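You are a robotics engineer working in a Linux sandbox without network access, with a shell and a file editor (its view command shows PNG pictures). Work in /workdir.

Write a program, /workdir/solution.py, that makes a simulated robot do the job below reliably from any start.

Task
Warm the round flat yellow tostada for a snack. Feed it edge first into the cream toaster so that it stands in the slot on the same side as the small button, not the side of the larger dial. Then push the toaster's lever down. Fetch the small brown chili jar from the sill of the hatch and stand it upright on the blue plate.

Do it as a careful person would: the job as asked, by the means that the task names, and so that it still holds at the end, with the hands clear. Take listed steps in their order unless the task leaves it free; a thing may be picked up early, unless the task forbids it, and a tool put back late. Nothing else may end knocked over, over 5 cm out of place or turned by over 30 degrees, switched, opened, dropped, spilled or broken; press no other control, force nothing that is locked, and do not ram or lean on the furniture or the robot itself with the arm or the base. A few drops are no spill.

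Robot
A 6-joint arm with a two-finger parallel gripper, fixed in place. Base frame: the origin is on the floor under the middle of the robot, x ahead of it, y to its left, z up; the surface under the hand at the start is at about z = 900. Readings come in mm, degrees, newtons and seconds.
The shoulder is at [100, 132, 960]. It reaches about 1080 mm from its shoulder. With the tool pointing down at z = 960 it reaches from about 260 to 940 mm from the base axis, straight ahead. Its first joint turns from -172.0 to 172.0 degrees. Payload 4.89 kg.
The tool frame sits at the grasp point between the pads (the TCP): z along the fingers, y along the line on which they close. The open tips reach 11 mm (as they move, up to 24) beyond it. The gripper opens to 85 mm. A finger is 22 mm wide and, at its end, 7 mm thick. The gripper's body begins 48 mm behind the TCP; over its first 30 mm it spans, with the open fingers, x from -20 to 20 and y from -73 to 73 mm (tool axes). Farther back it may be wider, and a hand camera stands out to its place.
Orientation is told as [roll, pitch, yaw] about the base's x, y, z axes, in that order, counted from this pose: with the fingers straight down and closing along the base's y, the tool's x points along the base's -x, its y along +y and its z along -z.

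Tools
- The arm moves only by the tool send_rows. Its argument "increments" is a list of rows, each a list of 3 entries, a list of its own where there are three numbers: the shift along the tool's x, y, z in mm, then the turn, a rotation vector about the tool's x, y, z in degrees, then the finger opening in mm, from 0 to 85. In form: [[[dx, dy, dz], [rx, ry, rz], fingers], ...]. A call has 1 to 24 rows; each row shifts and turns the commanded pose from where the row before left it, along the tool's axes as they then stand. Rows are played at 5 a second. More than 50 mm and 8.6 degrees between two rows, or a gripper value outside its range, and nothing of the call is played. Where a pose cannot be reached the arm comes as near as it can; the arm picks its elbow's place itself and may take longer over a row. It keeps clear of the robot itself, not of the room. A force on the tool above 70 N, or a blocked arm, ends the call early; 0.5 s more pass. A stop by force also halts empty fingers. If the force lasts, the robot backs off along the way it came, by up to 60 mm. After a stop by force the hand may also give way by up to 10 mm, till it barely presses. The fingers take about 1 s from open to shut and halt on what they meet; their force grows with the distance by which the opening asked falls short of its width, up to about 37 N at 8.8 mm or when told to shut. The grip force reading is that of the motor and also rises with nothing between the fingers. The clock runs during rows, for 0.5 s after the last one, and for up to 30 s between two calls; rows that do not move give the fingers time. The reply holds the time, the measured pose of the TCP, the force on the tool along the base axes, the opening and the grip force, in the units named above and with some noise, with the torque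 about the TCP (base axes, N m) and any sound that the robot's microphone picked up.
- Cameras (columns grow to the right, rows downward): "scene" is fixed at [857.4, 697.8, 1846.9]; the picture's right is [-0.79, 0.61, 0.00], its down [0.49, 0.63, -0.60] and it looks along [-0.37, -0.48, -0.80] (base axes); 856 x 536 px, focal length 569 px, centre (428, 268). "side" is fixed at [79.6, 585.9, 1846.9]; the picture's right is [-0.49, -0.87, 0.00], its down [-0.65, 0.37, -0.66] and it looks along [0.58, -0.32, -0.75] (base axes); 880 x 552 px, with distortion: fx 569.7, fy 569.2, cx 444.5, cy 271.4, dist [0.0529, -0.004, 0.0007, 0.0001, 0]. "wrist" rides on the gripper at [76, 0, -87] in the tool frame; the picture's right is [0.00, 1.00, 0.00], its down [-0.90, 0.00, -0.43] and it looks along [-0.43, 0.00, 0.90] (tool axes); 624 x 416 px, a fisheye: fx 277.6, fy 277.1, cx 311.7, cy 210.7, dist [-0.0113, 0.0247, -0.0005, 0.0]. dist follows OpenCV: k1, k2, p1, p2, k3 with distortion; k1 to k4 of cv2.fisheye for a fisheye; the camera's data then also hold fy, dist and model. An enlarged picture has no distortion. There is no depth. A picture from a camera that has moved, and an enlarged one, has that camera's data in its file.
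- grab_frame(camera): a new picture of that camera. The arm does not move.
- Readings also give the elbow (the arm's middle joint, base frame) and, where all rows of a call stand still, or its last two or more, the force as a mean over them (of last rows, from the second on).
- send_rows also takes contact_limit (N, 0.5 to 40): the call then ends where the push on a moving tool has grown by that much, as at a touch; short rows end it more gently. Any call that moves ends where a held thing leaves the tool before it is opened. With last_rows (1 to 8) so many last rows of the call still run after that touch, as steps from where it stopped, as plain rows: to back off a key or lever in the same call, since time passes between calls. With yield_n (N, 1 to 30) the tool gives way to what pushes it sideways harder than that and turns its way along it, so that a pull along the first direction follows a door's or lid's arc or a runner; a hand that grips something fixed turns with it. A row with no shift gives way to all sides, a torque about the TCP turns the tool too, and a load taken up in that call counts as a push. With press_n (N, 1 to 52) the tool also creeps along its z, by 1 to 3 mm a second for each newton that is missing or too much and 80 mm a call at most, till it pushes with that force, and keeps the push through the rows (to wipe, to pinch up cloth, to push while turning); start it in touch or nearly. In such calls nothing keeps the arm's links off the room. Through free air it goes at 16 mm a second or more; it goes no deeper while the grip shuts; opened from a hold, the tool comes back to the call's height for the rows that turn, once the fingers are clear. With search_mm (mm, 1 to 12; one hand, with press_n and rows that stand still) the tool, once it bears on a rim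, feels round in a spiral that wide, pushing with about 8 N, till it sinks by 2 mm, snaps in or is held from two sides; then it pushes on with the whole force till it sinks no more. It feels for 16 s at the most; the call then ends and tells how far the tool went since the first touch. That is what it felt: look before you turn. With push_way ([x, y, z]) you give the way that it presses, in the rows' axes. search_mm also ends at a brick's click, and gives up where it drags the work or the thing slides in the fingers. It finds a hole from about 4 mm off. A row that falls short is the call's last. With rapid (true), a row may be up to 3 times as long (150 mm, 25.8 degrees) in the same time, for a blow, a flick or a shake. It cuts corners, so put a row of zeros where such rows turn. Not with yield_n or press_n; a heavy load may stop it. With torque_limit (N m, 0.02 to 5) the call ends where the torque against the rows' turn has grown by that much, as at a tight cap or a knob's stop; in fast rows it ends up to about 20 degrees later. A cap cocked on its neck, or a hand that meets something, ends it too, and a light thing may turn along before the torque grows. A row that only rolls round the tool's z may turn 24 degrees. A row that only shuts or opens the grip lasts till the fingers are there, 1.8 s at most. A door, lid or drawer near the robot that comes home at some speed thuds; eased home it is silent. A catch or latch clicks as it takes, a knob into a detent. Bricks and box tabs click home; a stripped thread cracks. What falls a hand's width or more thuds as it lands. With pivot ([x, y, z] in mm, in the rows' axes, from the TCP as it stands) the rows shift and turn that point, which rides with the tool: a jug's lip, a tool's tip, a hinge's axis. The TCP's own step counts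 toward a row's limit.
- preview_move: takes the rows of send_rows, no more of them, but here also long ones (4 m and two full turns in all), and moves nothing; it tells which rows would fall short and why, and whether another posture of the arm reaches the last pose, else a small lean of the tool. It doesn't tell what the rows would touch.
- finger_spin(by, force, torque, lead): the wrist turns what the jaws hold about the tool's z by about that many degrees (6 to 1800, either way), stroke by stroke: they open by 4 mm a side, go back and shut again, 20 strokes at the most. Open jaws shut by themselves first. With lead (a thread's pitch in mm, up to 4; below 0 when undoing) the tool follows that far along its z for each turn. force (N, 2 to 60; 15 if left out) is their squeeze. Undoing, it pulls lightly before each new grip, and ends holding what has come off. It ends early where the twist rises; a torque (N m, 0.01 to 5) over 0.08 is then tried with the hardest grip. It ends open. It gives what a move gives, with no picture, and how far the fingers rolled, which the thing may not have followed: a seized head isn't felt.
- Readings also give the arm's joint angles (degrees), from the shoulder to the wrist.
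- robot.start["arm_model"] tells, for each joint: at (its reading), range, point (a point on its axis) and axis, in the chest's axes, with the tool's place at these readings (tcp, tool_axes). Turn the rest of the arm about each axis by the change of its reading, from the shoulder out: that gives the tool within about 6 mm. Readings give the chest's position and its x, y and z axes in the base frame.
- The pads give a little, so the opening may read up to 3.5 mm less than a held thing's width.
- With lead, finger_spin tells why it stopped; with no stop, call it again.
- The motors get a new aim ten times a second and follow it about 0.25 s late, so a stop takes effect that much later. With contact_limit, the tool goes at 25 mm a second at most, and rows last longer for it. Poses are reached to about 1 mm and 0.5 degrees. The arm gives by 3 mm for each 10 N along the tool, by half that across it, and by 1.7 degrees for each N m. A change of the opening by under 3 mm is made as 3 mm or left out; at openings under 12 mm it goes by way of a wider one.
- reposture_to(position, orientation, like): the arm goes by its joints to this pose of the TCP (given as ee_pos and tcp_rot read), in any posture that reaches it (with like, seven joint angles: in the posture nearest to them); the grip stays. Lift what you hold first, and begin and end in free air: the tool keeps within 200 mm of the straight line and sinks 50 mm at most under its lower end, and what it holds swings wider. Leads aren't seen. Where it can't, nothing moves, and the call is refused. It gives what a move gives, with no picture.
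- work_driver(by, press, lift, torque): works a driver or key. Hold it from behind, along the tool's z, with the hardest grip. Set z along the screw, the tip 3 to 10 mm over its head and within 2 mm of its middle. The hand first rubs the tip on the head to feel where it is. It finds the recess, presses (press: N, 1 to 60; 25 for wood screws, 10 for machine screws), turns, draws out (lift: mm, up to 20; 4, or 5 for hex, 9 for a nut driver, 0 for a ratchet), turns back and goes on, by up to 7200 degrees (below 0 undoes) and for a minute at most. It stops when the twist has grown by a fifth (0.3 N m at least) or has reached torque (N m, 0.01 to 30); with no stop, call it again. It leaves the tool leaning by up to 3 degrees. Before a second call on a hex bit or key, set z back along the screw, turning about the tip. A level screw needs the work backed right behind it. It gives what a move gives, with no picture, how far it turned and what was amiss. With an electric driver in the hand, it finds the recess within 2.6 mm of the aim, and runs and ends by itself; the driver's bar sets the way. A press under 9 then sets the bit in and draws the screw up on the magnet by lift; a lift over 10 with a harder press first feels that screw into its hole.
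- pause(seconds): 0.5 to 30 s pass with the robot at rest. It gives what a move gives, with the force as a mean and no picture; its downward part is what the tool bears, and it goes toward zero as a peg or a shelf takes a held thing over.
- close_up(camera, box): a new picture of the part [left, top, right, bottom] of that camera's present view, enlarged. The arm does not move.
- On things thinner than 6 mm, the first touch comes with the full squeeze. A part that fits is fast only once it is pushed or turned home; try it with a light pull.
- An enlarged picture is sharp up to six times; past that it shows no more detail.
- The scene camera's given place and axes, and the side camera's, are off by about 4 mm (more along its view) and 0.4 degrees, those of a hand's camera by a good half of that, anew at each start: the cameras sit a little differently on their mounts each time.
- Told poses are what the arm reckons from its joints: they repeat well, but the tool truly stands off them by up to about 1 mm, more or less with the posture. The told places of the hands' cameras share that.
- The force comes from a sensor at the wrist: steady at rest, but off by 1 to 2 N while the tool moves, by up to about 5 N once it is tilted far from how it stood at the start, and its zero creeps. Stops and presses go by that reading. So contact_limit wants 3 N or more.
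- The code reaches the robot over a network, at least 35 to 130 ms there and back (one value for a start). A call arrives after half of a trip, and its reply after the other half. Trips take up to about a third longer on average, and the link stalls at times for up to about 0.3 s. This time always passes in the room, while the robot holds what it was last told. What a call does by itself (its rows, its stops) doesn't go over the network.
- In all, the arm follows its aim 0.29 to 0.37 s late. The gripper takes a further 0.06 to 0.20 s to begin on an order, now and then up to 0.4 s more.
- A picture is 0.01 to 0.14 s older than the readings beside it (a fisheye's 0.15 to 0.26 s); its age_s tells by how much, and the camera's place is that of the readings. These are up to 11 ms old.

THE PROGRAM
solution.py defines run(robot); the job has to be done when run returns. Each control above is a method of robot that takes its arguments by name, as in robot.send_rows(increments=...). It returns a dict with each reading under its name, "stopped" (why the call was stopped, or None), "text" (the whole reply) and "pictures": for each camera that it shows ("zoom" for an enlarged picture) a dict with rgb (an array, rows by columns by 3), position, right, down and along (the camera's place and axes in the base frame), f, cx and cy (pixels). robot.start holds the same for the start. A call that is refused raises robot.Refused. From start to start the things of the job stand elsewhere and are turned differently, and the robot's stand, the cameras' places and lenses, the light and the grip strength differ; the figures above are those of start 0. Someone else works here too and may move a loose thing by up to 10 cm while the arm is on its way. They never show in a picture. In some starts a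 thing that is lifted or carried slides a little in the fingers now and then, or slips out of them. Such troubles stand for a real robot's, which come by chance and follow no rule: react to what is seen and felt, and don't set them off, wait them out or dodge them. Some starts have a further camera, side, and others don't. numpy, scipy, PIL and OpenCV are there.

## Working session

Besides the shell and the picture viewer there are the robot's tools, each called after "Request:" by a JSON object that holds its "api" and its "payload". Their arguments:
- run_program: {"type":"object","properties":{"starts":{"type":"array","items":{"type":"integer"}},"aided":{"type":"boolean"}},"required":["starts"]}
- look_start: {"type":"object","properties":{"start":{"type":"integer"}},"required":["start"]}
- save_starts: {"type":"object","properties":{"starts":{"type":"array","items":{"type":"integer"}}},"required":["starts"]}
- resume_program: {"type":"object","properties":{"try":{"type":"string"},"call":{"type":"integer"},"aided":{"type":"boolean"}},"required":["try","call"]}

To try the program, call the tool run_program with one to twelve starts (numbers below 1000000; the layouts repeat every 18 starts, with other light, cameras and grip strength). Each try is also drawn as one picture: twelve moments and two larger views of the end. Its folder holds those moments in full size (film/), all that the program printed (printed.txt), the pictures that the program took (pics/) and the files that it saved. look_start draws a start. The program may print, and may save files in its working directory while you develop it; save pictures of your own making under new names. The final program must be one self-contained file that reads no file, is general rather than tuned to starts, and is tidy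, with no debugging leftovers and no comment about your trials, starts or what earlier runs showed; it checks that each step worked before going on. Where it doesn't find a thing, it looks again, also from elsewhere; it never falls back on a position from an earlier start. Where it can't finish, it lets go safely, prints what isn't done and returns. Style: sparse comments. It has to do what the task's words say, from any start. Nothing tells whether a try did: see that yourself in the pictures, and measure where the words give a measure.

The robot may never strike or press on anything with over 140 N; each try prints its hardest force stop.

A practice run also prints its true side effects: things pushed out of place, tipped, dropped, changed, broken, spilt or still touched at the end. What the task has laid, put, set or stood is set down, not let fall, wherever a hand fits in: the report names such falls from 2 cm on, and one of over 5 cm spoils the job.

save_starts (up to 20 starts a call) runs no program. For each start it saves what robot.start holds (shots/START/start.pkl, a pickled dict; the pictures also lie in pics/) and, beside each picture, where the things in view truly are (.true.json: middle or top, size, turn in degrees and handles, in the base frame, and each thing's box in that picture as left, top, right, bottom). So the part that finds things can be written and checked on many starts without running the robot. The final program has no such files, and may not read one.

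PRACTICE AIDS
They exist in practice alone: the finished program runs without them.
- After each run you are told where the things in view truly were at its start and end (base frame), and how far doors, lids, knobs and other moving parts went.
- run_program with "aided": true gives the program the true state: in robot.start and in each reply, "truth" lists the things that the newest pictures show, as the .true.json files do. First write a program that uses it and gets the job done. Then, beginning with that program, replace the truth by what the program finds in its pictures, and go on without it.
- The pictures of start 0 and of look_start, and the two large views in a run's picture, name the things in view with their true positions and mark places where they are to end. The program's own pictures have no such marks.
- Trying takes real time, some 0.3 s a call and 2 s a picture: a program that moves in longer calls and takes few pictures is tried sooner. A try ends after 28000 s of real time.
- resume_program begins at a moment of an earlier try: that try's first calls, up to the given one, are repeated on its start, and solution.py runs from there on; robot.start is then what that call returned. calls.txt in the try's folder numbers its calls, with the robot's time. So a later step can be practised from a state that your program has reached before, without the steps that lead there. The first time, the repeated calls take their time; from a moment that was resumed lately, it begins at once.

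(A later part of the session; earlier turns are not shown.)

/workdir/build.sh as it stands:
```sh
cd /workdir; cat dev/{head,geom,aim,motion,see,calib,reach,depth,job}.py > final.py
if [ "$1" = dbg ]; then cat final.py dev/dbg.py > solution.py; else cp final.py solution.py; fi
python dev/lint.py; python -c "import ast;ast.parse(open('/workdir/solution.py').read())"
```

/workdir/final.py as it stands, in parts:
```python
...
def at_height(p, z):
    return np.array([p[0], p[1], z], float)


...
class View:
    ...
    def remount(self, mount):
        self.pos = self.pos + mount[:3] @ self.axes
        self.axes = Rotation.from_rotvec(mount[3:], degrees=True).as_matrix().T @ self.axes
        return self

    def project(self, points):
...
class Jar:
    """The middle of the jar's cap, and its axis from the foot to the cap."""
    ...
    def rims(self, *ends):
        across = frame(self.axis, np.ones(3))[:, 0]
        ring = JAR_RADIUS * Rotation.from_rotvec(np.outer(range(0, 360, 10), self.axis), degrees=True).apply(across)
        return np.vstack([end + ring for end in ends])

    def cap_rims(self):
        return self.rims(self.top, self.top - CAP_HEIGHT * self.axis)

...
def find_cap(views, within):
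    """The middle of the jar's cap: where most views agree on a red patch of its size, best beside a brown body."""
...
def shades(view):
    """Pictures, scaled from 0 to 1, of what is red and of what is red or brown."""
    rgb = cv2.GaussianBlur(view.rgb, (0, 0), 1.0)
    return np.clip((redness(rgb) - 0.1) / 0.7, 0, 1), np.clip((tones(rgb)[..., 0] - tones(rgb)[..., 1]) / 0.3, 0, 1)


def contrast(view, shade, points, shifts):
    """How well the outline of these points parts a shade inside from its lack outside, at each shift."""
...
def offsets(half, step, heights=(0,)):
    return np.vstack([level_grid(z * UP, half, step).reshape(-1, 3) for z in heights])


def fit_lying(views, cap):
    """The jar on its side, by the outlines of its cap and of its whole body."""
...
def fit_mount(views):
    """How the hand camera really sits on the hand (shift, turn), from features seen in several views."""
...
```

Request:
{"api": "resume_program", "payload": {"try": "033_start112", "call": 41, "aided": true}}

```text
start 112: the program ran to its end; ended at 119 s after 21 calls; force stops 0; side effects: none; picture: runs/034_start112/film.png
truly, at the start (base frame, mm): dry tostada middle [581.0, -214.0, 902.0], turned -153.0 degrees; toaster lever middle [849.0, -42.0, 1026.0], slid to -0.0 (shut 0.0, open 76.0); chili jar middle [648.0, 631.0, 1107.0], turned 105.0 degrees; lunch plate middle [556.0, 114.0, 912.0], turned -61.0 degrees
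truly, at the end (base frame, mm): dry tostada middle [846.0, 9.0, 1002.0], turned -139.0 degrees; toaster lever middle [849.0, -42.0, 951.0], slid to 75.4 (shut 0.0, open 76.0); chili jar middle [648.0, 631.0, 1107.0], turned 105.0 degrees; lunch plate middle [556.0, 114.0, 912.0], turned -61.0 degrees; toaster browning dial middle [793.0, -140.0, 938.0], turned to 100.0 degrees (shut 0.0, open 250.0); toaster cancel button middle [753.0, -95.0, 938.0], slid to -0.0 (shut 0.0, open 2.0); toaster middle [871.0, -20.0, 995.0], turned -45.0 degrees
truly, parts that move: toaster lever slides from 0 (shut) to 76 (open) mm: -0 at the start, -0 to 76 on the way, 75.4 at the end; toaster browning dial turns from 0 (shut) to 250 (open) degrees: 100 at the start, 100 to 100 on the way, 100 at the end; toaster cancel button slides from 0 (shut) to 2 (open) mm: -0 at the start, -0 to -0 on the way, -0 at the end
held(-2 8.1 1079)/96 rel(-2 12.3 1077)/100 (-2 12.3 1077)/100 go(-2 12.3 1077)/100 10(5 10.9 1069)/99 20(4 8.8 1058)/99 30(5 8.1 1049)/99 40(5 6.6 1039)/98 50(5 6.6 1028)/98 60(4 5.9 1002)/90 70(4 10.2 1002)/94 84(4 10.2 1001)/94 end(4 10.2 1002)/94
```

View /workdir/runs/033_start114/film.png

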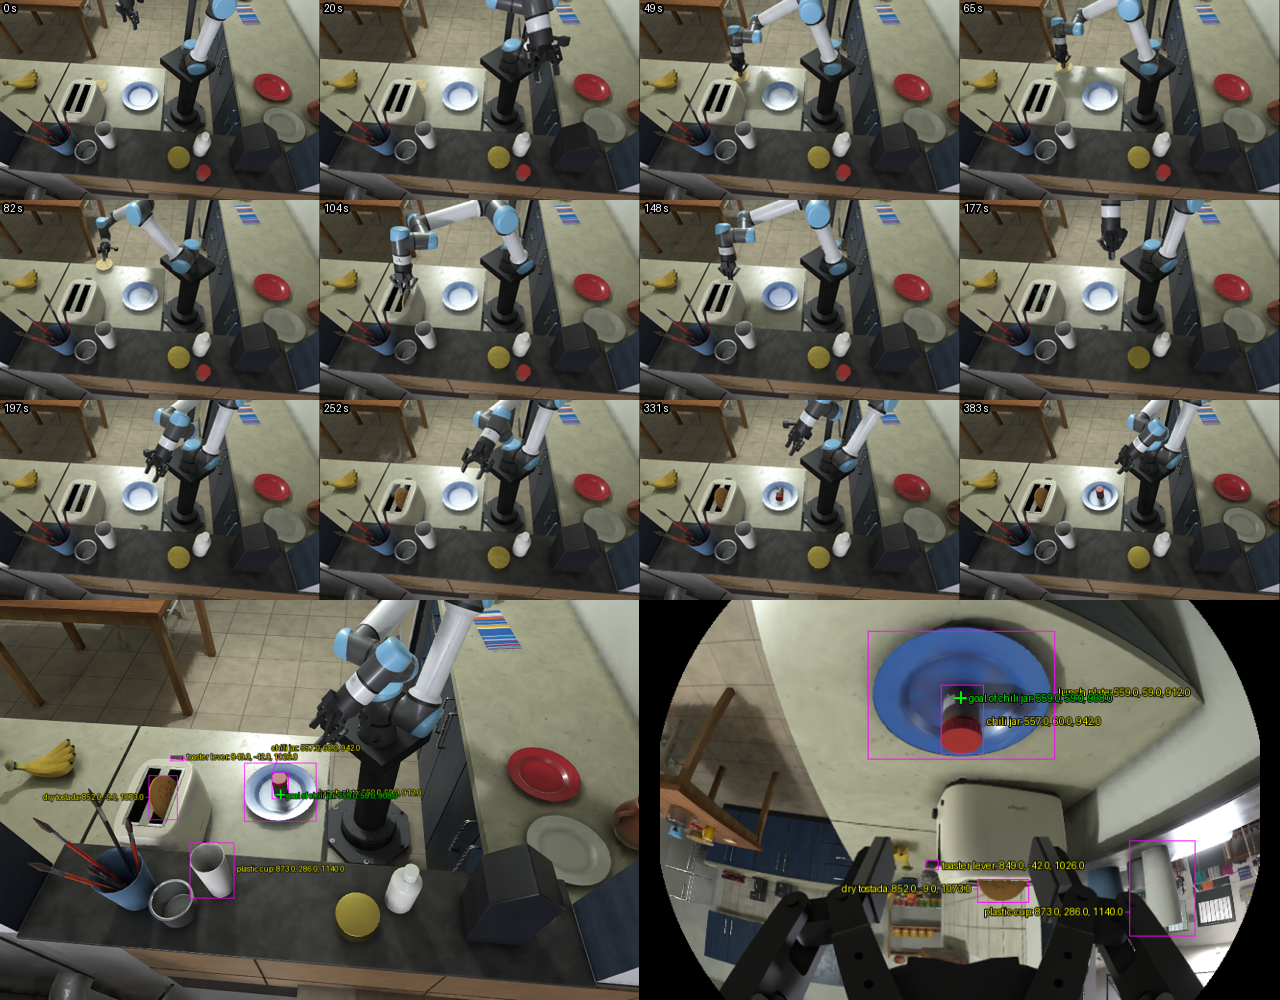

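```bash
cd /workdir && bash build.sh dbg; awk '/push_lever@/{f=1} f' runs/033_start114/log.txt | sed 's/| \[nan.*//; s/F=\[[^]]*\]//' | cut -c1-120 | awk 'NR<=34 || !/^  /'
```

```text
push_lever@149 
  ['pick_jar'] t=153.1 p=[ 804.8  214.3 1219.7]  gap=67.8/0  
  ['pick_jar'] t=156.4 p=[ 639.9  612.6 1275.3]  gap=67.8/0  
  ['pick_jar'] t=158.3 p=[ 667.4  630.7 1170.3]  gap=67.8/0  
  ['pick_jar'] t=161.8 p=[ 674.6  636.8 1121.7]  gap=67.8/0  
  ['pick_jar'] t=164.0 p=[ 674.5  636.7 1122. ]  gap=44.5/28  
  ['pick_jar'] t=166.7 p=[ 663.4  628.9 1184.3]  gap=44.5/28  
pick_jar@167 
  ['carry_off'] t=168.6 p=[ 664.1  628.9 1208.5]  gap=44.5/28  
  ['carry_off'] t=171.1 p=[ 722.5  439.  1209.7]  gap=44.5/28  
carry_off@171 
  ['place_jar'] t=173.7 p=[ 614.2  167.6 1189.8]  gap=0.0/0 thudstopped in row 10: the held thing left the tool; the com
!place_jar@174 row 10: the held thing left the tool; the 
  [] t=175.0 p=[ 614.2  167.5 1189.8]  gap=0.0/21  
  [] t=177.1 p=[ 544.2  174.7 1310.9]  gap=0.0/21  
  ['survey'] t=180.8 p=[ 513.   -64.  1414.5]  gap=0.0/20  
  ['survey'] t=186.1 p=[ 663.1   69.3 1385.4]  gap=0.0/21  
  ['survey'] t=192.0 p=[ 620.   130.7 1284.1]  gap=68.8/0  
  ['survey'] t=197.3 p=[ 551.3  174.9 1192.2]  gap=68.8/0  
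  ['survey'] t=199.2 p=[ 627.8  175.8 1191.6]  gap=68.8/0  
  ['survey'] t=201.1 p=[ 595.3  248.5 1192.5]  gap=68.8/0  
  ['survey'] t=203.0 p=[ 564.   322.6 1192.3]  gap=68.8/0  
  ['survey'] t=204.9 p=[ 512.1  266.8 1192.5]  gap=68.8/0  
survey@205 
make_room@205 room 22
  ['pick_jar'] t=220.7 p=[ 591.7  285.  1149.9]  gap=68.8/0  
  ['pick_jar'] t=224.8 p=[ 654.3  285.7 1110.6]  gap=68.8/0  
  ['pick_jar'] t=228.9 p=[ 693.5  268.8 1074.7]  gap=68.8/0  
  ['pick_jar'] t=230.8 p=[703.1 269.4 971.9]  gap=68.8/0  
  ['pick_jar'] t=234.3 p=[701.8 270.  926.4]  gap=68.8/0  
  ['pick_jar'] t=236.4 p=[701.6 270.1 925.5]  gap=45.1/29  
  ['pick_jar'] t=238.4 p=[703.4 270.3 979.6]  gap=16.6/1 stopped in row 8: the held thing left the tool; the commande 
!pick_jar@238 row 8: the held thing left the tool; the c
  [] t=239.8 p=[703.5 270.4 979.5]  gap=0.0/18  
survey@264 
make_room@264 room 21
pick_jar@297 
carry_off@299 
place_jar@314 
survey@334 
make_room@334 room 22
pick_jar@362 
carry_off@364 
place_jar@380 
tidy_up@380 
```

```bash
cd /workdir && bash build.sh && cmp solution.py final.py && grep -nE "print\(|open\(|pickle|truth|TODO" solution.py; wc -l solution.py; md5sum solution.py
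```

```text
1521:            print(f"Not done: {what} ({why}).")
1521 solution.py
4f58749950664b3e53d4f15192d47858  solution.py
```

Request:
{"api": "run_program", "payload": {"starts": [123,124,125,126,127,128,129,130,131,132,133,134]}}

```text
start 123: the program ran to its end; ended at 201 s after 97 calls; force stops 0; side effects: none; picture: runs/035_start123/film.png
truly, at the start (base frame, mm): dry tostada middle [713.0, -179.0, 902.0], turned 31.0 degrees; toaster lever middle [849.0, 29.0, 1026.0], slid to -0.0 (shut 0.0, open 76.0); chili jar middle [502.0, 684.0, 1107.0], turned 47.0 degrees; lunch plate middle [590.0, 155.0, 912.0], turned 40.0 degrees
truly, at the end (base frame, mm): dry tostada middle [844.0, 77.0, 1002.0], turned 41.0 degrees; toaster lever middle [849.0, 29.0, 951.0], slid to 75.5 (shut 0.0, open 76.0); chili jar middle [591.0, 152.0, 942.0], turned 8.0 degrees; lunch plate middle [590.0, 155.0, 912.0], turned 40.0 degrees; toaster cancel button middle [753.0, -25.0, 938.0], slid to -0.0 (shut 0.0, open 2.0); toaster middle [871.0, 51.0, 995.0], turned -45.0 degrees; toaster browning dial middle [793.0, -70.0, 938.0], turned to 100.0 degrees (shut 0.0, open 250.0); plastic cup middle [873.0, 357.0, 1140.0], turned 135.0 degrees; art brush middle [992.0, 217.0, 1208.0], turned 135.0 degrees; art brush middle [977.0, 274.0, 1208.0], turned 134.0 degrees
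truly, parts that move: toaster lever slides from 0 (shut) to 76 (open) mm: -0 at the start, -0 to 76 on the way, 75.5 at the end; toaster cancel button slides from 0 (shut) to 2 (open) mm: -0 at the start, -0 to -0 on the way, -0 at the end; toaster browning dial turns from 0 (shut) to 250 (open) degrees: 100 at the start, 100 to 100 on the way, 100 at the end; top school drawer slides from 0 (shut) to 400 (open) mm: 0 at the start, 0 to 0 on the way, 0 at the end; top baking drawer slides from 0 (shut) to 400 (open) mm: 0 at the start, 0 to 0 on the way, 0 at the end

start 124: the program ran to its end; ended at 230 s after 108 calls; force stops 0; side effects: none; picture: runs/035_start124/film.png
truly, at the start (base frame, mm): dry tostada middle [715.0, -131.0, 902.0], turned 140.0 degrees; toaster lever middle [885.0, 64.0, 1026.0], slid to -0.0 (shut 0.0, open 76.0); chili jar middle [692.0, 760.0, 1107.0], turned -107.0 degrees; lunch plate middle [637.0, 262.0, 912.0], turned -50.0 degrees
truly, at the end (base frame, mm): dry tostada middle [881.0, 113.0, 1001.0], turned -132.0 degrees; toaster lever middle [885.0, 64.0, 951.0], slid to 75.4 (shut 0.0, open 76.0); chili jar middle [637.0, 263.0, 942.0], turned -105.0 degrees; lunch plate middle [637.0, 262.0, 912.0], turned -50.0 degrees; toaster cancel button middle [789.0, 11.0, 938.0], slid to -0.0 (shut 0.0, open 2.0); toaster middle [907.0, 86.0, 995.0], turned -45.0 degrees; toaster browning dial middle [828.0, -34.0, 938.0], turned to 100.0 degrees (shut 0.0, open 250.0); plastic cup middle [909.0, 392.0, 1140.0], turned 135.0 degrees; art brush middle [1027.0, 252.0, 1208.0], turned 135.0 degrees; art brush middle [1012.0, 309.0, 1208.0], turned 134.0 degrees; small steel pot middle [1004.0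, 382.0, 1103.0], turned 135.0 degrees; brush pot middle [1054.0, 290.0, 1130.0], turned 135.0 degrees
truly, parts that move: toaster lever slides from 0 (shut) to 76 (open) mm: -0 at the start, -0 to 76 on the way, 75.4 at the end; toaster browning dial turns from 0 (shut) to 250 (open) degrees: 100 at the start, 100 to 100 on the way, 100 at the end; toaster cancel button slides from 0 (shut) to 2 (open) mm: -0 at the start, -0 to -0 on the way, -0 at the end; top school drawer slides from 0 (shut) to 400 (open) mm: 0 at the start, 0 to 0 on the way, 0 at the end; top baking drawer slides from 0 (shut) to 400 (open) mm: 0 at the start, 0 to 0 on the way, 0 at the end

start 125: the program ran to its end; ended at 180 s after 89 calls; force stops 0; side effects: none; picture: runs/035_start125/film.png
truly, at the start (base frame, mm): dry tostada middle [660.0, -187.0, 902.0], turned -7.0 degrees; toaster lever middle [849.0, 29.0, 1026.0], slid to -0.0 (shut 0.0, open 76.0); chili jar middle [626.0, 670.0, 1107.0], turned 47.0 degrees; lunch plate middle [621.0, 187.0, 912.0], turned -95.0 degrees
truly, at the end (base frame, mm): dry tostada middle [853.0, 71.0, 1000.0], turned 47.0 degrees; toaster lever middle [849.0, 29.0, 951.0], slid to 75.5 (shut 0.0, open 76.0); chili jar middle [623.0, 184.0, 942.0], turned 66.0 degrees; lunch plate middle [621.0, 187.0, 912.0], turned -95.0 degrees; toaster middle [871.0, 51.0, 995.0], turned -45.0 degrees; toaster cancel button middle [753.0, -25.0, 938.0], slid to -0.0 (shut 0.0, open 2.0); plastic cup middle [873.0, 357.0, 1140.0], turned 135.0 degrees; toaster browning dial middle [793.0, -70.0, 938.0], turned to 100.0 degrees (shut 0.0, open 250.0); art brush middle [992.0, 217.0, 1208.0], turned 135.0 degrees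; art brush middle [977.0, 274.0, 1208.0], turned 134.0 degrees; brush pot middle [1018.0, 255.0, 1130.0], turned 135.0 degrees; small steel pot middle [969.0, 346.0, 1103.0], turned 135.0 degrees; art brush middle [1045.0, 217.0, 1208.0], turned 136.0 degrees; art brush middle [1026.0, 299.0, 1208.0], turned 137.0 degrees; art brush middle [1063.0, 263.0, 1208.0], turned 133.0 degrees
truly, parts that move: toaster lever slides from 0 (shut) to 76 (open) mm: -0 at the start, -0 to 76 on the way, 75.5 at the end; toaster cancel button slides from 0 (shut) to 2 (open) mm: -0 at the start, -0 to -0 on the way, -0 at the end; toaster browning dial turns from 0 (shut) to 250 (open) degrees: 100 at the start, 100 to 100 on the way, 100 at the end; top school drawer slides from 0 (shut) to 400 (open) mm: 0 at the start, 0 to 0 on the way, 0 at the end; top baking drawer slides from 0 (shut) to 400 (open) mm: 0 at the start, 0 to 0 on the way, 0 at the end

start 126: the program ran to its end; ended at 210 s after 102 calls; force stops 0; side effects: none; picture: runs/035_start126/film.png
truly, at the start (base frame, mm): dry tostada middle [665.0, -40.0, 902.0], turned 40.0 degrees; toaster lever middle [849.0, 29.0, 1026.0], slid to -0.0 (shut 0.0, open 76.0); chili jar middle [547.0, 640.0, 1107.0], turned -81.0 degrees; lunch plate middle [572.0, 182.0, 912.0], turned 149.0 degrees
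truly, at the end (base frame, mm): dry tostada middle [837.0, 72.0, 1002.0], turned 42.0 degrees; toaster lever middle [849.0, 29.0, 951.0], slid to 75.4 (shut 0.0, open 76.0); chili jar middle [572.0, 181.0, 942.0], turned -125.0 degrees; lunch plate middle [572.0, 182.0, 912.0], turned 149.0 degrees; toaster cancel button middle [753.0, -25.0, 938.0], slid to -0.0 (shut 0.0, open 2.0); toaster browning dial middle [793.0, -70.0, 938.0], turned to 100.0 degrees (shut 0.0, open 250.0); toaster middle [871.0, 51.0, 995.0], turned -45.0 degrees; top baking drawer middle [549.0, 82.0, 715.0], slid to 0.0 (shut 0.0, open 400.0); plastic cup middle [873.0, 357.0, 1140.0], turned 135.0 degrees
truly, parts that move: toaster lever slides from 0 (shut) to 76 (open) mm: -0 at the start, -0 to 76 on the way, 75.4 at the end; toaster cancel button slides from 0 (shut) to 2 (open) mm: -0 at the start, -0 to -0 on the way, -0 at the end; toaster browning dial turns from 0 (shut) to 250 (open) degrees: 100 at the start, 100 to 100 on the way, 100 at the end; top baking drawer slides from 0 (shut) to 400 (open) mm: 0 at the start, 0 to 0 on the way, 0 at the end; top school drawer slides from 0 (shut) to 400 (open) mm: 0 at the start, 0 to 0 on the way, 0 at the end

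start 127: the program ran to its end; ended at 173 s after 82 calls; force stops 0; side effects: none; picture: runs/035_start127/film.png
truly, at the start (base frame, mm): dry tostada middle [450.0, -71.0, 902.0], turned -134.0 degrees; toaster lever middle [849.0, -42.0, 1026.0], slid to -0.0 (shut 0.0, open 76.0); chili jar middle [677.0, 636.0, 1107.0], turned -28.0 degrees; lunch plate middle [622.0, 103.0, 912.0], turned 54.0 degrees
truly, at the end (base frame, mm): dry tostada middle [848.0, 10.0, 1002.0], turned -144.0 degrees; toaster lever middle [849.0, -42.0, 951.0], slid to 75.4 (shut 0.0, open 76.0); chili jar middle [621.0, 101.0, 942.0], turned -32.0 degrees; lunch plate middle [622.0, 103.0, 912.0], turned 54.0 degrees; toaster cancel button middle [753.0, -95.0, 938.0], slid to -0.0 (shut 0.0, open 2.0); toaster middle [871.0, -20.0, 995.0], turned -45.0 degrees; toaster browning dial middle [793.0, -140.0, 938.0], turned to 100.0 degrees (shut 0.0, open 250.0); plastic cup middle [873.0, 286.0, 1140.0], turned 135.0 degrees; art brush middle [992.0, 146.0, 1208.0], turned 135.0 degrees; art brush middle [977.0, 203.0, 1208.0], turned 134.0 degrees; small steel pot middle [969.0, 276.0, 1103.0], turned 135.0 degrees; brush pot middle [1018.0, 184.0, 1130.0], turned 135.0 degrees
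truly, parts that move: toaster lever slides from 0 (shut) to 76 (open) mm: -0 at the start, -0 to 76 on the way, 75.4 at the end; toaster cancel button slides from 0 (shut) to 2 (open) mm: -0 at the start, -0 to -0 on the way, -0 at the end; toaster browning dial turns from 0 (shut) to 250 (open) degrees: 100 at the start, 100 to 100 on the way, 100 at the end; top baking drawer slides from 0 (shut) to 400 (open) mm: 0 at the start, 0 to 0 on the way, 0 at the end; top school drawer slides from 0 (shut) to 400 (open) mm: 0 at the start, 0 to 0 on the way, 0 at the end

start 128: the program ran to its end; ended at 209 s after 96 calls; force stops 0; side effects: none; picture: runs/035_start128/film.png
truly, at the start (base frame, mm): dry tostada middle [709.0, -93.0, 902.0], turned 58.0 degrees; toaster lever middle [885.0, 64.0, 1026.0], slid to -0.0 (shut 0.0, open 76.0); chili jar middle [598.0, 663.0, 1107.0], turned 140.0 degrees; lunch plate middle [692.0, 223.0, 912.0], turned -72.0 degrees
truly, at the end (base frame, mm): dry tostada middle [874.0, 106.0, 1002.0], turned 36.0 degrees; toaster lever middle [885.0, 64.0, 951.0], slid to 75.4 (shut 0.0, open 76.0); chili jar middle [690.0, 226.0, 942.0], turned 60.0 degrees; lunch plate middle [692.0, 223.0, 912.0], turned -72.0 degrees; plastic cup middle [909.0, 392.0, 1140.0], turned 135.0 degrees; toaster middle [907.0, 86.0, 995.0], turned -45.0 degrees; art brush middle [1013.0, 309.0, 1208.0], turned 134.0 degrees; art brush middle [1027.0, 252.0, 1208.0], turned 135.0 degrees; small steel pot middle [1004.0, 382.0, 1103.0], turned 135.0 degrees; brush pot middle [1054.0, 290.0, 1130.0], turned 135.0 degrees; toaster browning dial middle [828.0, -34.0, 938.0], turned to 100.0 degrees (shut 0.0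, open 250.0); yellow tin middle [735.0, 636.0, 1090.0], turned 135.0 degrees; art brush middle [1061.0, 335.0, 1208.0], turned 137.0 degrees; art brush middle [1080.0, 252.0, 1208.0], turned 136.0 degrees
truly, parts that move: toaster lever slides from 0 (shut) to 76 (open) mm: -0 at the start, -0 to 75.6 on the way, 75.4 at the end; toaster browning dial turns from 0 (shut) to 250 (open) degrees: 100 at the start, 100 to 100 on the way, 100 at the end; toaster cancel button slides from 0 (shut) to 2 (open) mm: -0 at the start, -0 to -0 on the way, -0 at the end; top school drawer slides from 0 (shut) to 400 (open) mm: 0 at the start, 0 to 0 on the way, 0 at the end; top baking drawer slides from 0 (shut) to 400 (open) mm: 0 at the start, 0 to 0 on the way, 0 at the end

start 129: the program ran to its end; ended at 731 s after 337 calls; force stops 0; side effects: chili jar o1 tipped; picture: runs/035_start129/film.png
truly, at the start (base frame, mm): dry tostada middle [682.0, -276.0, 902.0], turned -127.0 degrees; toaster lever middle [849.0, 29.0, 1026.0], slid to -0.0 (shut 0.0, open 76.0); chili jar middle [560.0, 802.0, 1107.0], turned 32.0 degrees; lunch plate middle [617.0, 201.0, 912.0], turned -51.0 degrees
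truly, at the end (base frame, mm): dry tostada middle [850.0, 59.0, 1073.0], turned -99.0 degrees; toaster lever middle [849.0, 29.0, 1026.0], slid to -0.0 (shut 0.0, open 76.0); chili jar middle [669.0, 736.0, 1091.0], turned -35.0 degrees; lunch plate middle [617.0, 201.0, 912.0], turned -51.0 degrees; vinegar bottle middle [495.0, 658.0, 1145.0], turned -45.0 degrees; black wooden block middle [391.0, 804.0, 1197.0], turned 135.0 degrees; yellow tin middle [700.0, 601.0, 1090.0], turned 135.0 degrees
truly, parts that move: toaster lever slides from 0 (shut) to 76 (open) mm: -0 at the start, -0 to 76 on the way, -0 at the end; toaster cancel button slides from 0 (shut) to 2 (open) mm: -0 at the start, -0 to -0 on the way, -0 at the end; toaster browning dial turns from 0 (shut) to 250 (open) degrees: 100 at the start, 100 to 100 on the way, 100 at the end; top school drawer slides from 0 (shut) to 400 (open) mm: 0 at the start, 0 to 0 on the way, 0 at the end; top baking drawer slides from 0 (shut) to 400 (open) mm: 0 at the start, 0 to 0 on the way, 0 at the end
Not done: the jar is not on the plate (the jar is not between the fingers).

start 130: the program ran to its end; ended at 173 s after 84 calls; force stops 0; side effects: none; picture: runs/035_start130/film.png
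truly, at the start (base frame, mm): dry tostada middle [581.0, -214.0, 902.0], turned -153.0 degrees; left toaster slot top [851.0, 0.0, 1020.0], turned 45.0 degrees; toaster lever middle [849.0, -42.0, 1026.0], slid to -0.0 (shut 0.0, open 76.0); chili jar middle [648.0, 631.0, 1107.0], turned 105.0 degrees; lunch plate middle [556.0, 114.0, 912.0], turned -61.0 degrees
truly, at the end (base frame, mm): dry tostada middle [847.0, 10.0, 1002.0], turned -138.0 degrees; toaster lever middle [849.0, -42.0, 951.0], slid to 75.4 (shut 0.0, open 76.0); chili jar middle [556.0, 110.0, 942.0], turned 105.0 degrees; lunch plate middle [556.0, 114.0, 912.0], turned -61.0 degrees; toaster cancel button middle [753.0, -95.0, 938.0], slid to -0.0 (shut 0.0, open 2.0); plastic cup middle [873.0, 286.0, 1140.0], turned 135.0 degrees; toaster middle [871.0, -20.0, 995.0], turned -45.0 degrees; toaster browning dial middle [793.0, -140.0, 938.0], turned to 100.0 degrees (shut 0.0, open 250.0)
truly, parts that move: toaster lever slides from 0 (shut) to 76 (open) mm: -0 at the start, -0 to 76 on the way, 75.4 at the end; toaster cancel button slides from 0 (shut) to 2 (open) mm: -0 at the start, -0 to -0 on the way, -0 at the end; toaster browning dial turns from 0 (shut) to 250 (open) degrees: 100 at the start, 100 to 100 on the way, 100 at the end; top school drawer slides from 0 (shut) to 400 (open) mm: 0 at the start, 0 to 0 on the way, 0 at the end; top baking drawer slides from 0 (shut) to 400 (open) mm: 0 at the start, 0 to 0 on the way, 0 at the end

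start 131: the program ran to its end; ended at 180 s after 90 calls; force stops 0; side effects: none; picture: runs/035_start131/film.png
truly, at the start (base frame, mm): dry tostada middle [678.0, -193.0, 902.0], turned -172.0 degrees; toaster lever middle [849.0, 29.0, 1026.0], slid to -0.0 (shut 0.0, open 76.0); chili jar middle [676.0, 730.0, 1107.0], turned -131.0 degrees; lunch plate middle [605.0, 205.0, 912.0], turned -8.0 degrees
truly, at the end (base frame, mm): dry tostada middle [847.0, 82.0, 1002.0], turned -137.0 degrees; toaster lever middle [849.0, 29.0, 951.0], slid to 75.4 (shut 0.0, open 76.0); chili jar middle [605.0, 200.0, 942.0], turned -131.0 degrees; lunch plate middle [605.0, 205.0, 912.0], turned -8.0 degrees; toaster cancel button middle [753.0, -25.0, 938.0], slid to -0.0 (shut 0.0, open 2.0); toaster middle [871.0, 51.0, 995.0], turned -45.0 degrees; toaster browning dial middle [793.0, -70.0, 938.0], turned to 100.0 degrees (shut 0.0, open 250.0); plastic cup middle [873.0, 357.0, 1140.0], turned 135.0 degrees; art brush middle [992.0, 217.0, 1208.0], turned 135.0 degrees; art brush middle [977.0, 274.0, 1208.0], turned 134.0 degrees
truly, parts that move: toaster lever slides from 0 (shut) to 76 (open) mm: -0 at the start, -0 to 75.5 on the way, 75.4 at the end; toaster browning dial turns from 0 (shut) to 250 (open) degrees: 100 at the start, 100 to 100 on the way, 100 at the end; toaster cancel button slides from 0 (shut) to 2 (open) mm: -0 at the start, -0 to -0 on the way, -0 at the end; top school drawer slides from 0 (shut) to 400 (open) mm: 0 at the start, 0 to 0 on the way, 0 at the end; top baking drawer slides from 0 (shut) to 400 (open) mm: 0 at the start, 0 to 0 on the way, 0 at the end

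start 132: the program ran to its end; ended at 188 s after 92 calls; force stops 0; side effects: none; picture: runs/035_start132/film.png
truly, at the start (base frame, mm): dry tostada middle [715.0, -185.0, 902.0], turned 56.0 degrees; toaster lever middle [849.0, -42.0, 1026.0], slid to -0.0 (shut 0.0, open 76.0); chili jar middle [674.0, 636.0, 1107.0], turned -2.0 degrees; lunch plate middle [559.0, 59.0, 912.0], turned -124.0 degrees
truly, at the end (base frame, mm): dry tostada middle [842.0, -2.0, 997.0], turned 62.0 degrees; toaster lever middle [849.0, -42.0, 951.0], slid to 75.4 (shut 0.0, open 76.0); chili jar middle [560.0, 54.0, 942.0], turned 1.0 degrees; lunch plate middle [559.0, 59.0, 912.0], turned -124.0 degrees; toaster cancel button middle [753.0, -95.0, 938.0], slid to -0.0 (shut 0.0, open 2.0); toaster browning dial middle [793.0, -140.0, 938.0], turned to 100.0 degrees (shut 0.0, open 250.0); toaster middle [871.0, -20.0, 995.0], turned -45.0 degrees; plastic cup middle [873.0, 286.0, 1140.0], turned 135.0 degrees
truly, parts that move: toaster lever slides from 0 (shut) to 76 (open) mm: -0 at the start, -0 to 76 on the way, 75.4 at the end; toaster browning dial turns from 0 (shut) to 250 (open) degrees: 100 at the start, 100 to 100 on the way, 100 at the end; toaster cancel button slides from 0 (shut) to 2 (open) mm: -0 at the start, -0 to -0 on the way, -0 at the end; top school drawer slides from 0 (shut) to 400 (open) mm: 0 at the start, 0 to 0 on the way, 0 at the end; top baking drawer slides from 0 (shut) to 400 (open) mm: 0 at the start, 0 to 0 on the way, 0 at the end

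start 133: the program ran to its end; ended at 222 s after 105 calls; force stops 0; side effects: none; picture: runs/035_start133/film.png
truly, at the start (base frame, mm): dry tostada middle [622.0, -16.0, 902.0], turned -32.0 degrees; toaster lever middle [849.0, 100.0, 1026.0], slid to -0.0 (shut 0.0, open 76.0); chili jar middle [530.0, 817.0, 1107.0], turned 129.0 degrees; lunch plate middle [599.0, 286.0, 912.0], turned -25.0 degrees
truly, at the end (base frame, mm): dry tostada middle [848.0, 133.0, 1001.0], turned 40.0 degrees; toaster lever middle [849.0, 100.0, 951.0], slid to 75.4 (shut 0.0, open 76.0); chili jar middle [598.0, 282.0, 942.0], turned 99.0 degrees; lunch plate middle [599.0, 286.0, 912.0], turned -25.0 degrees; vinegar bottle middle [555.0, 745.0, 1145.0], turned -45.0 degrees; black wooden block middle [451.0, 893.0, 1197.0], turned 135.0 degrees; yellow tin middle [700.0, 672.0, 1090.0], turned 135.0 degrees
truly, parts that move: toaster lever slides from 0 (shut) to 76 (open) mm: -0 at the start, -0 to 75.6 on the way, 75.4 at the end; toaster browning dial turns from 0 (shut) to 250 (open) degrees: 100 at the start, 100 to 100 on the way, 100 at the end; toaster cancel button slides from 0 (shut) to 2 (open) mm: -0 at the start, -0 to -0 on the way, -0 at the end; top school drawer slides from 0 (shut) to 400 (open) mm: 0 at the start, 0 to 0 on the way, 0 at the end; top baking drawer slides from 0 (shut) to 400 (open) mm: 0 at the start, 0 to 0 on the way, 0 at the end

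start 134: the program ran to its end; ended at 193 s after 92 calls; force stops 0; side effects: none; picture: runs/035_start134/film.png
truly, at the start (base frame, mm): dry tostada middle [750.0, -151.0, 902.0], turned 75.0 degrees; left toaster slot top [851.0, 71.0, 1020.0], turned 45.0 degrees; toaster lever middle [849.0, 29.0, 1026.0], slid to -0.0 (shut 0.0, open 76.0); chili jar middle [654.0, 508.0, 1107.0], turned 42.0 degrees; lunch plate middle [520.0, 163.0, 912.0], turned 125.0 degrees
truly, at the end (base frame, mm): dry tostada middle [839.0, 71.0, 1002.0], turned 16.0 degrees; toaster lever middle [849.0, 29.0, 951.0], slid to 75.4 (shut 0.0, open 76.0); chili jar middle [517.0, 165.0, 942.0], turned -28.0 degrees; lunch plate middle [520.0, 163.0, 912.0], turned 125.0 degrees; plastic cup middle [873.0, 357.0, 1140.0], turned 135.0 degrees; toaster cancel button middle [753.0, -25.0, 938.0], slid to -0.0 (shut 0.0, open 2.0); toaster middle [871.0, 51.0, 995.0], turned -45.0 degrees
truly, parts that move: toaster lever slides from 0 (shut) to 76 (open) mm: -0 at the start, -0 to 76 on the way, 75.4 at the end; toaster cancel button slides from 0 (shut) to 2 (open) mm: -0 at the start, -0 to -0 on the way, -0 at the end; toaster browning dial turns from 0 (shut) to 250 (open) degrees: 100 at the start, 100 to 100 on the way, 100 at the end; top school drawer slides from 0 (shut) to 400 (open) mm: 0 at the start, 0 to 0 on the way, 0 at the end; top baking drawer slides from 0 (shut) to 400 (open) mm: 0 at the start, 0 to 0 on the way, 0 at the end
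```

View /workdir/runs/035_start129/film.png

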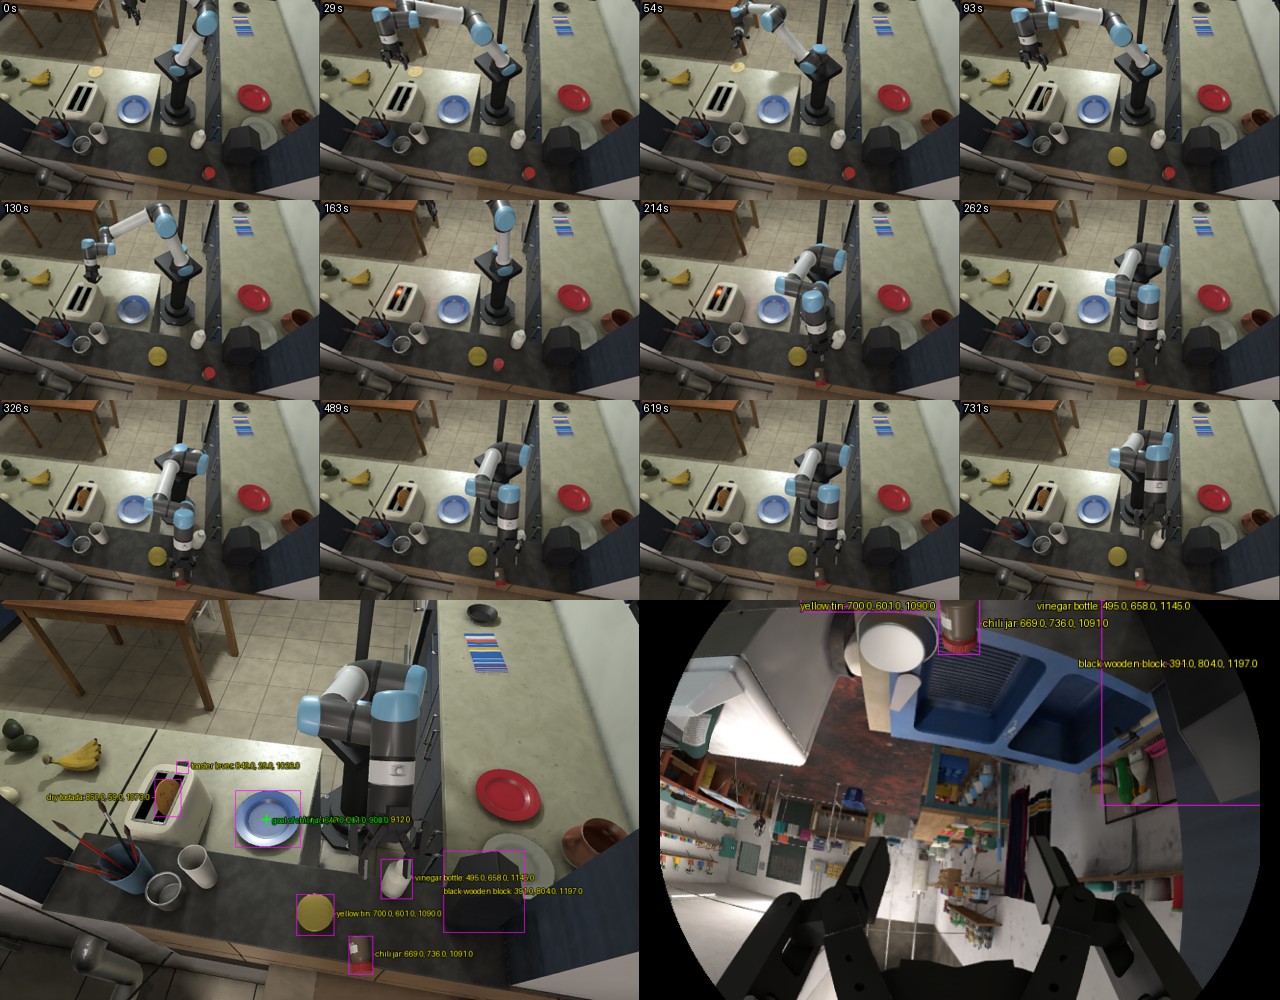

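```bash
cd /workdir; md5sum solution.py; ls runs/035_start129/pics | grep png | tr '\n' ' '; echo; awk '{printf "%s:%s%s ", $1, $2, substr($4,1,1)}' runs/035_start129/calls.txt | cut -c1-4500; echo; cat dev/rep.py; cat runs/035_start129/pics/$(ls runs/035_start129/pics | grep wrist.json | tail -1)
```

```text
4f58749950664b3e53d4f15192d47858  solution.py
000_scene.png 000_side.png 000_wrist.png 002_wrist.png 005_wrist.png 007_wrist.png 010_wrist.png 012_wrist.png 015_wrist.png 018_wrist.png 020_wrist.png 023_wrist.png 025_wrist.png 027_wrist.png 034_wrist.png 051_wrist.png 060_wrist.png 061_scene.png 062_side.png 066_wrist.png 068_wrist.png 070_wrist.png 073_wrist.png 075_wrist.png 085_wrist.png 090_wrist.png 095_wrist.png 102_wrist.png 105_wrist.png 106_scene.png 107_side.png 112_wrist.png 114_wrist.png 116_wrist.png 118_wrist.png 120_wrist.png 124_wrist.png 128_wrist.png 134_wrist.png 137_wrist.png 138_scene.png 139_side.png 144_wrist.png 146_wrist.png 148_wrist.png 150_wrist.png 152_wrist.png 156_wrist.png 159_wrist.png 161_wrist.png 163_wrist.png 166_wrist.png 168_wrist.png 172_wrist.png 175_wrist.png 177_wrist.png 179_wrist.png 181_wrist.png 184_wrist.png 187_wrist.png 193_wrist.png 195_wrist.png 197_wrist.png 199_wrist.png 202_wrist.png 205_wrist.png 209_wrist.png 211_wrist.png 213_wrist.png 215_wrist.png 217_wrist.png 221_wrist.png 224_wrist.png 226_wrist.png 228_wrist.png 230_wrist.png 232_wrist.png 236_wrist.png 241_wrist.png 243_wrist.png 245_wrist.png 247_wrist.png 249_wrist.png 253_wrist.png 256_wrist.png 258_wrist.png 260_wrist.png 262_wrist.png 264_wrist.png 268_wrist.png 271_wrist.png 273_wrist.png 275_wrist.png 277_wrist.png 279_wrist.png 283_wrist.png 288_wrist.png 290_wrist.png 292_wrist.png 294_wrist.png 296_wrist.png 300_wrist.png 303_wrist.png 305_wrist.png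 307_wrist.png 309_wrist.png 311_wrist.png 315_wrist.png 318_wrist.png 320_wrist.png 322_wrist.png 324_wrist.png 326_wrist.png 330_wrist.png 335_wrist.png 337_wrist.png 339_wrist.png 341_wrist.png 343_wrist.png 347_wrist.png 350_wrist.png 352_wrist.png 354_wrist.png 356_wrist.png 358_wrist.png 362_wrist.png 365_wrist.png 367_wrist.png 369_wrist.png 371_wrist.png 373_wrist.png 376_wrist.png 
1:3.3s 2:3.7g 3:7.0s 4:7.3g 5:10.6s 6:11.0g 7:14.3s 8:14.7g 9:17.6s 10:17.9g 11:20.2s 12:20.6g 13:29.4s 14:29.7g 15:32.0s 16:32.4g 17:35.2s 18:35.5g 19:38.0s 20:38.3g 21:39.8s 22:40.2g 23:41.7s 24:43.6s 25:46.9s 26:48.4s 27:48.8g 28:50.5s 29:54.4s 30:56.0s 31:57.3s 32:60.8s 33:62.1s 34:63.5s 35:65.2s 36:67.5s 37:72.2s 38:75.1s 39:76.4s 40:76.7g 41:78.0s 42:82.5s 43:87.0s 44:88.3s 45:90.5s 46:92.2s 47:92.6g 48:92.7g 49:92.7g 50:96.1s 51:99.3s 52:99.7g 53:101.2s 54:101.6g 55:103.1s 56:103.4g 57:104.9s 58:105.3g 59:106.8s 60:107.1g 61:118.9s 62:122.1s 63:123.4s 64:124.7s 65:129.8s 66:131.3s 67:133.2s 68:133.5g 69:137.2s 70:140.9s 71:142.8s 72:143.1g 73:146.2s 74:148.3s 75:151.0s 76:151.4g 77:152.7s 78:155.0s 79:156.3s 80:158.4s 81:163.1s 82:163.4g 83:168.3s 84:168.7g 85:168.8g 86:168.8g 87:173.0s 88:177.1s 89:181.1s 90:181.5g 91:183.0s 92:183.3g 93:184.8s 94:185.2g 95:186.7s 96:187.1g 97:188.6s 98:188.9g 99:202.0s 100:203.9s 101:204.2g 102:207.4s 103:209.5s 104:212.1s 105:212.5g 106:214.3s 107:215.6s 108:217.7s 109:222.6s 110:222.9g 111:227.8s 112:228.2g 113:228.2g 114:228.3g 115:232.4s 116:236.5s 117:240.6s 118:241.0g 119:242.5s 120:242.8g 121:244.3s 122:244.7g 123:246.2s 124:246.6g 125:248.1s 126:248.4g 127:262.2s 128:264.0s 129:264.4g 130:266.3s 131:271.2s 132:271.6g 133:273.1s 134:273.4g 135:274.9s 136:275.3g 137:276.8s 138:277.1g 139:278.6s 140:279.0g 141:293.0s 142:294.9s 143:295.3g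 144:297.2s 145:302.1s 146:302.4g 147:303.9s 148:304.3g 149:305.8s 150:306.2g 151:307.7s 152:308.0g 153:309.5s 154:309.9g 155:323.6s 156:325.5s 157:325.9g 158:327.8s 159:329.1s 160:331.1s 161:336.0s 162:336.4g 163:337.9s 164:338.3g 165:339.8s 166:340.1g 167:341.6s 168:342.0g 169:343.5s 170:343.9g 171:358.1s 172:360.0s 173:360.4g 174:362.2s 175:367.1s 176:367.5g 177:369.0s 178:369.4g 179:370.9s 180:371.2g 181:372.7s 182:373.1g 183:374.6s 184:374.9g 185:389.9s 186:391.8s 187:392.1g 188:394.1s 189:398.9s 190:399.3g 191:400.8s 192:401.2g 193:402.7s 194:403.0g 195:404.5s 196:404.9g 197:406.4s 198:406.7g 199:421.6s 200:423.5s 201:423.9g 202:425.8s 203:427.1s 204:429.2s 205:434.1s 206:434.4g 207:435.9s 208:436.3g 209:437.8s 210:438.1g 211:439.6s 212:440.0g 213:441.5s 214:441.9g 215:456.8s 216:458.6s 217:459.0g 218:460.9s 219:466.0s 220:466.4g 221:467.9s 222:468.2g 223:469.7s 224:470.1g 225:471.6s 226:471.9g 227:473.4s 228:473.8g 229:488.8s 230:490.7s 231:491.0g 232:492.9s 233:497.8s 234:498.2g 235:499.7s 236:500.1g 237:501.5s 238:501.9g 239:503.4s 240:503.8g 241:505.3s 242:505.6g 243:520.0s 244:521.9s 245:522.3g 246:524.2s 247:525.5s 248:527.5s 249:532.4s 250:532.8g 251:534.3s 252:534.7g 253:536.2s 254:536.5g 255:538.0s 256:538.4g 257:539.9s 258:540.2g 259:555.1s 260:557.0s 261:557.3g 262:559.2s 263:564.1s 264:564.5g 265:566.0s 266:566.4g 267:567.9s 268:568.2g 269:569.7s 270:570.1g 271:571.6s 272:571.9g 273:587.3s 274:589.2s 275:589.6g 276:591.5s 277:596.4s 278:596.8g 279:598.3s 280:598.6g 281:600.1s 282:600.5g 283:602.0s 284:602.3g 285:603.8s 286:604.2g 287:618.9s 288:620.8s 289:621.2g 290:623.1s 291:624.4s 292:626.5s 293:631.4s 294:631.7g 295:633.2s 296:633.6g 297:635.1s 298:635.5g 299:637.0s 300:637.3g 301:638.9s 302:639.2g 303:655.5s 304:657.4s 305:657.8g 306:659.7s 307:664.6s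 308:664.9g 309:666.4s 310:666.8g 311:668.3s 312:668.7g 313:670.2s 314:670.5g 315:672.0s 316:672.4g 317:688.9s 318:690.8s 319:691.2g 320:693.1s 321:698.0s 322:698.3g 323:699.8s 324:700.2g 325:701.7s 326:702.1g 327:703.6s 328:703.9g 329:705.4s 330:705.8g 331:720.1s 332:722.0s 333:722.4g 334:724.3s 335:725.5s 336:727.6s 337:731.2p 

import sys,pickle,glob,time
sys.path.insert(0,'/workdir'); sys.path.insert(0,'/workdir/dev')
from final import *
from mont import mont
exec(open('/workdir/dev/truesdf.py').read())
def runpics(name):
    s,P=pickle.load(open(glob.glob(f'/workdir/runs/{name}*/pics.pkl')[0],'rb'))
    return s,P,[View(p[1]).remount(p[2]) for p in P]
def hpic(h,lo=1050,hi=1330):
    return cv2.applyColorMap(np.clip((h-lo)/(hi-lo)*255,0,255).astype(np.uint8),cv2.COLORMAP_TURBO)
{"position": [602.6, 638.0, 1179.3], "right": [-0.848, 0.53, -0.011], "down": [0.2707, 0.4509, 0.8505], "along": [0.4558, 0.7182, -0.5258], "f": 277.6, "cx": 311.7, "cy": 210.7, "fy": 277.1, "dist": [-0.0113, 0.0247, -0.0005, 0.0], "model": "fisheye", "age_s": 0.232}
```

```bash
cd /workdir && cat > /tmp/t21.py <<'E'
import sys,json
exec(open('/workdir/dev/rep.py').read())
from PIL import Image
D='/workdir/runs/035_start129/pics/'
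def load(n,cam='wrist'):
    d=json.load(open(D+'%03d_%s.json'%(n,cam))); d['rgb']=np.array(Image.open(D+'%03d_%s.png'%(n,cam)).convert('RGB')); return d
mount=fit_mount([View(load(n)) for n in (0,2,5,7,10,12,15)]); print(mount.round(1))
Vw=lambda n:View(load(n)).remount(mount)
if __name__=='__main__':
  ims=[]
  for grp,chk in (((144,146,148,150,152),156),((159,161,163,166,168),172),((365,367,369,371,373),376)):
    views=[Vw(n) for n in grp]
    cap=find_cap(views,lambda p:np.linalg.norm(p-[680,750,1100])<200); print('cap',cap.round(1))
    jar=fit_lying(views,at_height(cap,1070.5+23)) if cap[2]<1124 else Jar(cap)
    print('jar',jar.middle.round(1),jar.axis.round(2))
    v=Vw(chk); red=shades(v)[0]; seen=jar
    for shifts in (offsets(20,2.2,(-4,0,4)),offsets(6,1,range(-6,7,2))):
        sc=contrast(v,red,seen.cap_rims(),shifts)-(shifts[:,2]/25)**2
        seen=Jar(seen.cap+at_height(shifts[sc.argmax()],0),jar.axis); print('  ',sc.max().round(2),shifts[sc.argmax()].round(1))
    im=v.rgb.copy()
    for j,c in((jar,(0,255,0)),(seen,(255,255,0))):
        cv2.polylines(im,[cv2.convexHull(np.int32(v.project(j.cap_rims())))],True,c,1)
        cv2.polylines(im,[cv2.convexHull(np.int32(v.project(j.rims(j.top,j.foot))))],True,c,1)
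    c=v.project(jar.middle).astype(int); x0=np.clip(c[0]-110,0,404); y0=np.clip(c[1]-110,0,196)
    ims.append(cv2.resize(im[y0:y0+220,x0:x0+220],None,fx=2,fy=2))
  r=cv2.resize(cv2.cvtColor(np.uint8(red*255),cv2.COLOR_GRAY2RGB)[y0:y0+220,x0:x0+220],None,fx=2,fy=2)
  Image.fromarray(np.vstack([np.hstack(ims[:2]),np.hstack([ims[2],r])])).save('/workdir/m.png')
E
python /tmp/t21.py
```

```text
[ 0.9 -2.1 -0.5 -0.1  0.1 -0. ]
cap [ 686.3  766.1 1094.9]
jar [ 669.8  738.  1093.5] [0.5  0.87 0.  ]
   0.36 [ -6.8 -11.2   0. ]
   0.37 [ 1.  1. -2.]
cap [ 685.7  765.6 1096.1]
jar [ 669.4  738.  1093.5] [0.53 0.85 0.  ]
   0.36 [ -6.8 -11.2   0. ]
   0.37 [ 2.  4. -2.]
cap [ 685.7  766.  1095.2]
jar [ 669.3  738.4 1093.5] [0.53 0.85 0.  ]
   0.33 [-2.4 -4.6 -4. ]
   0.35 [-3. -4. -2.]
```

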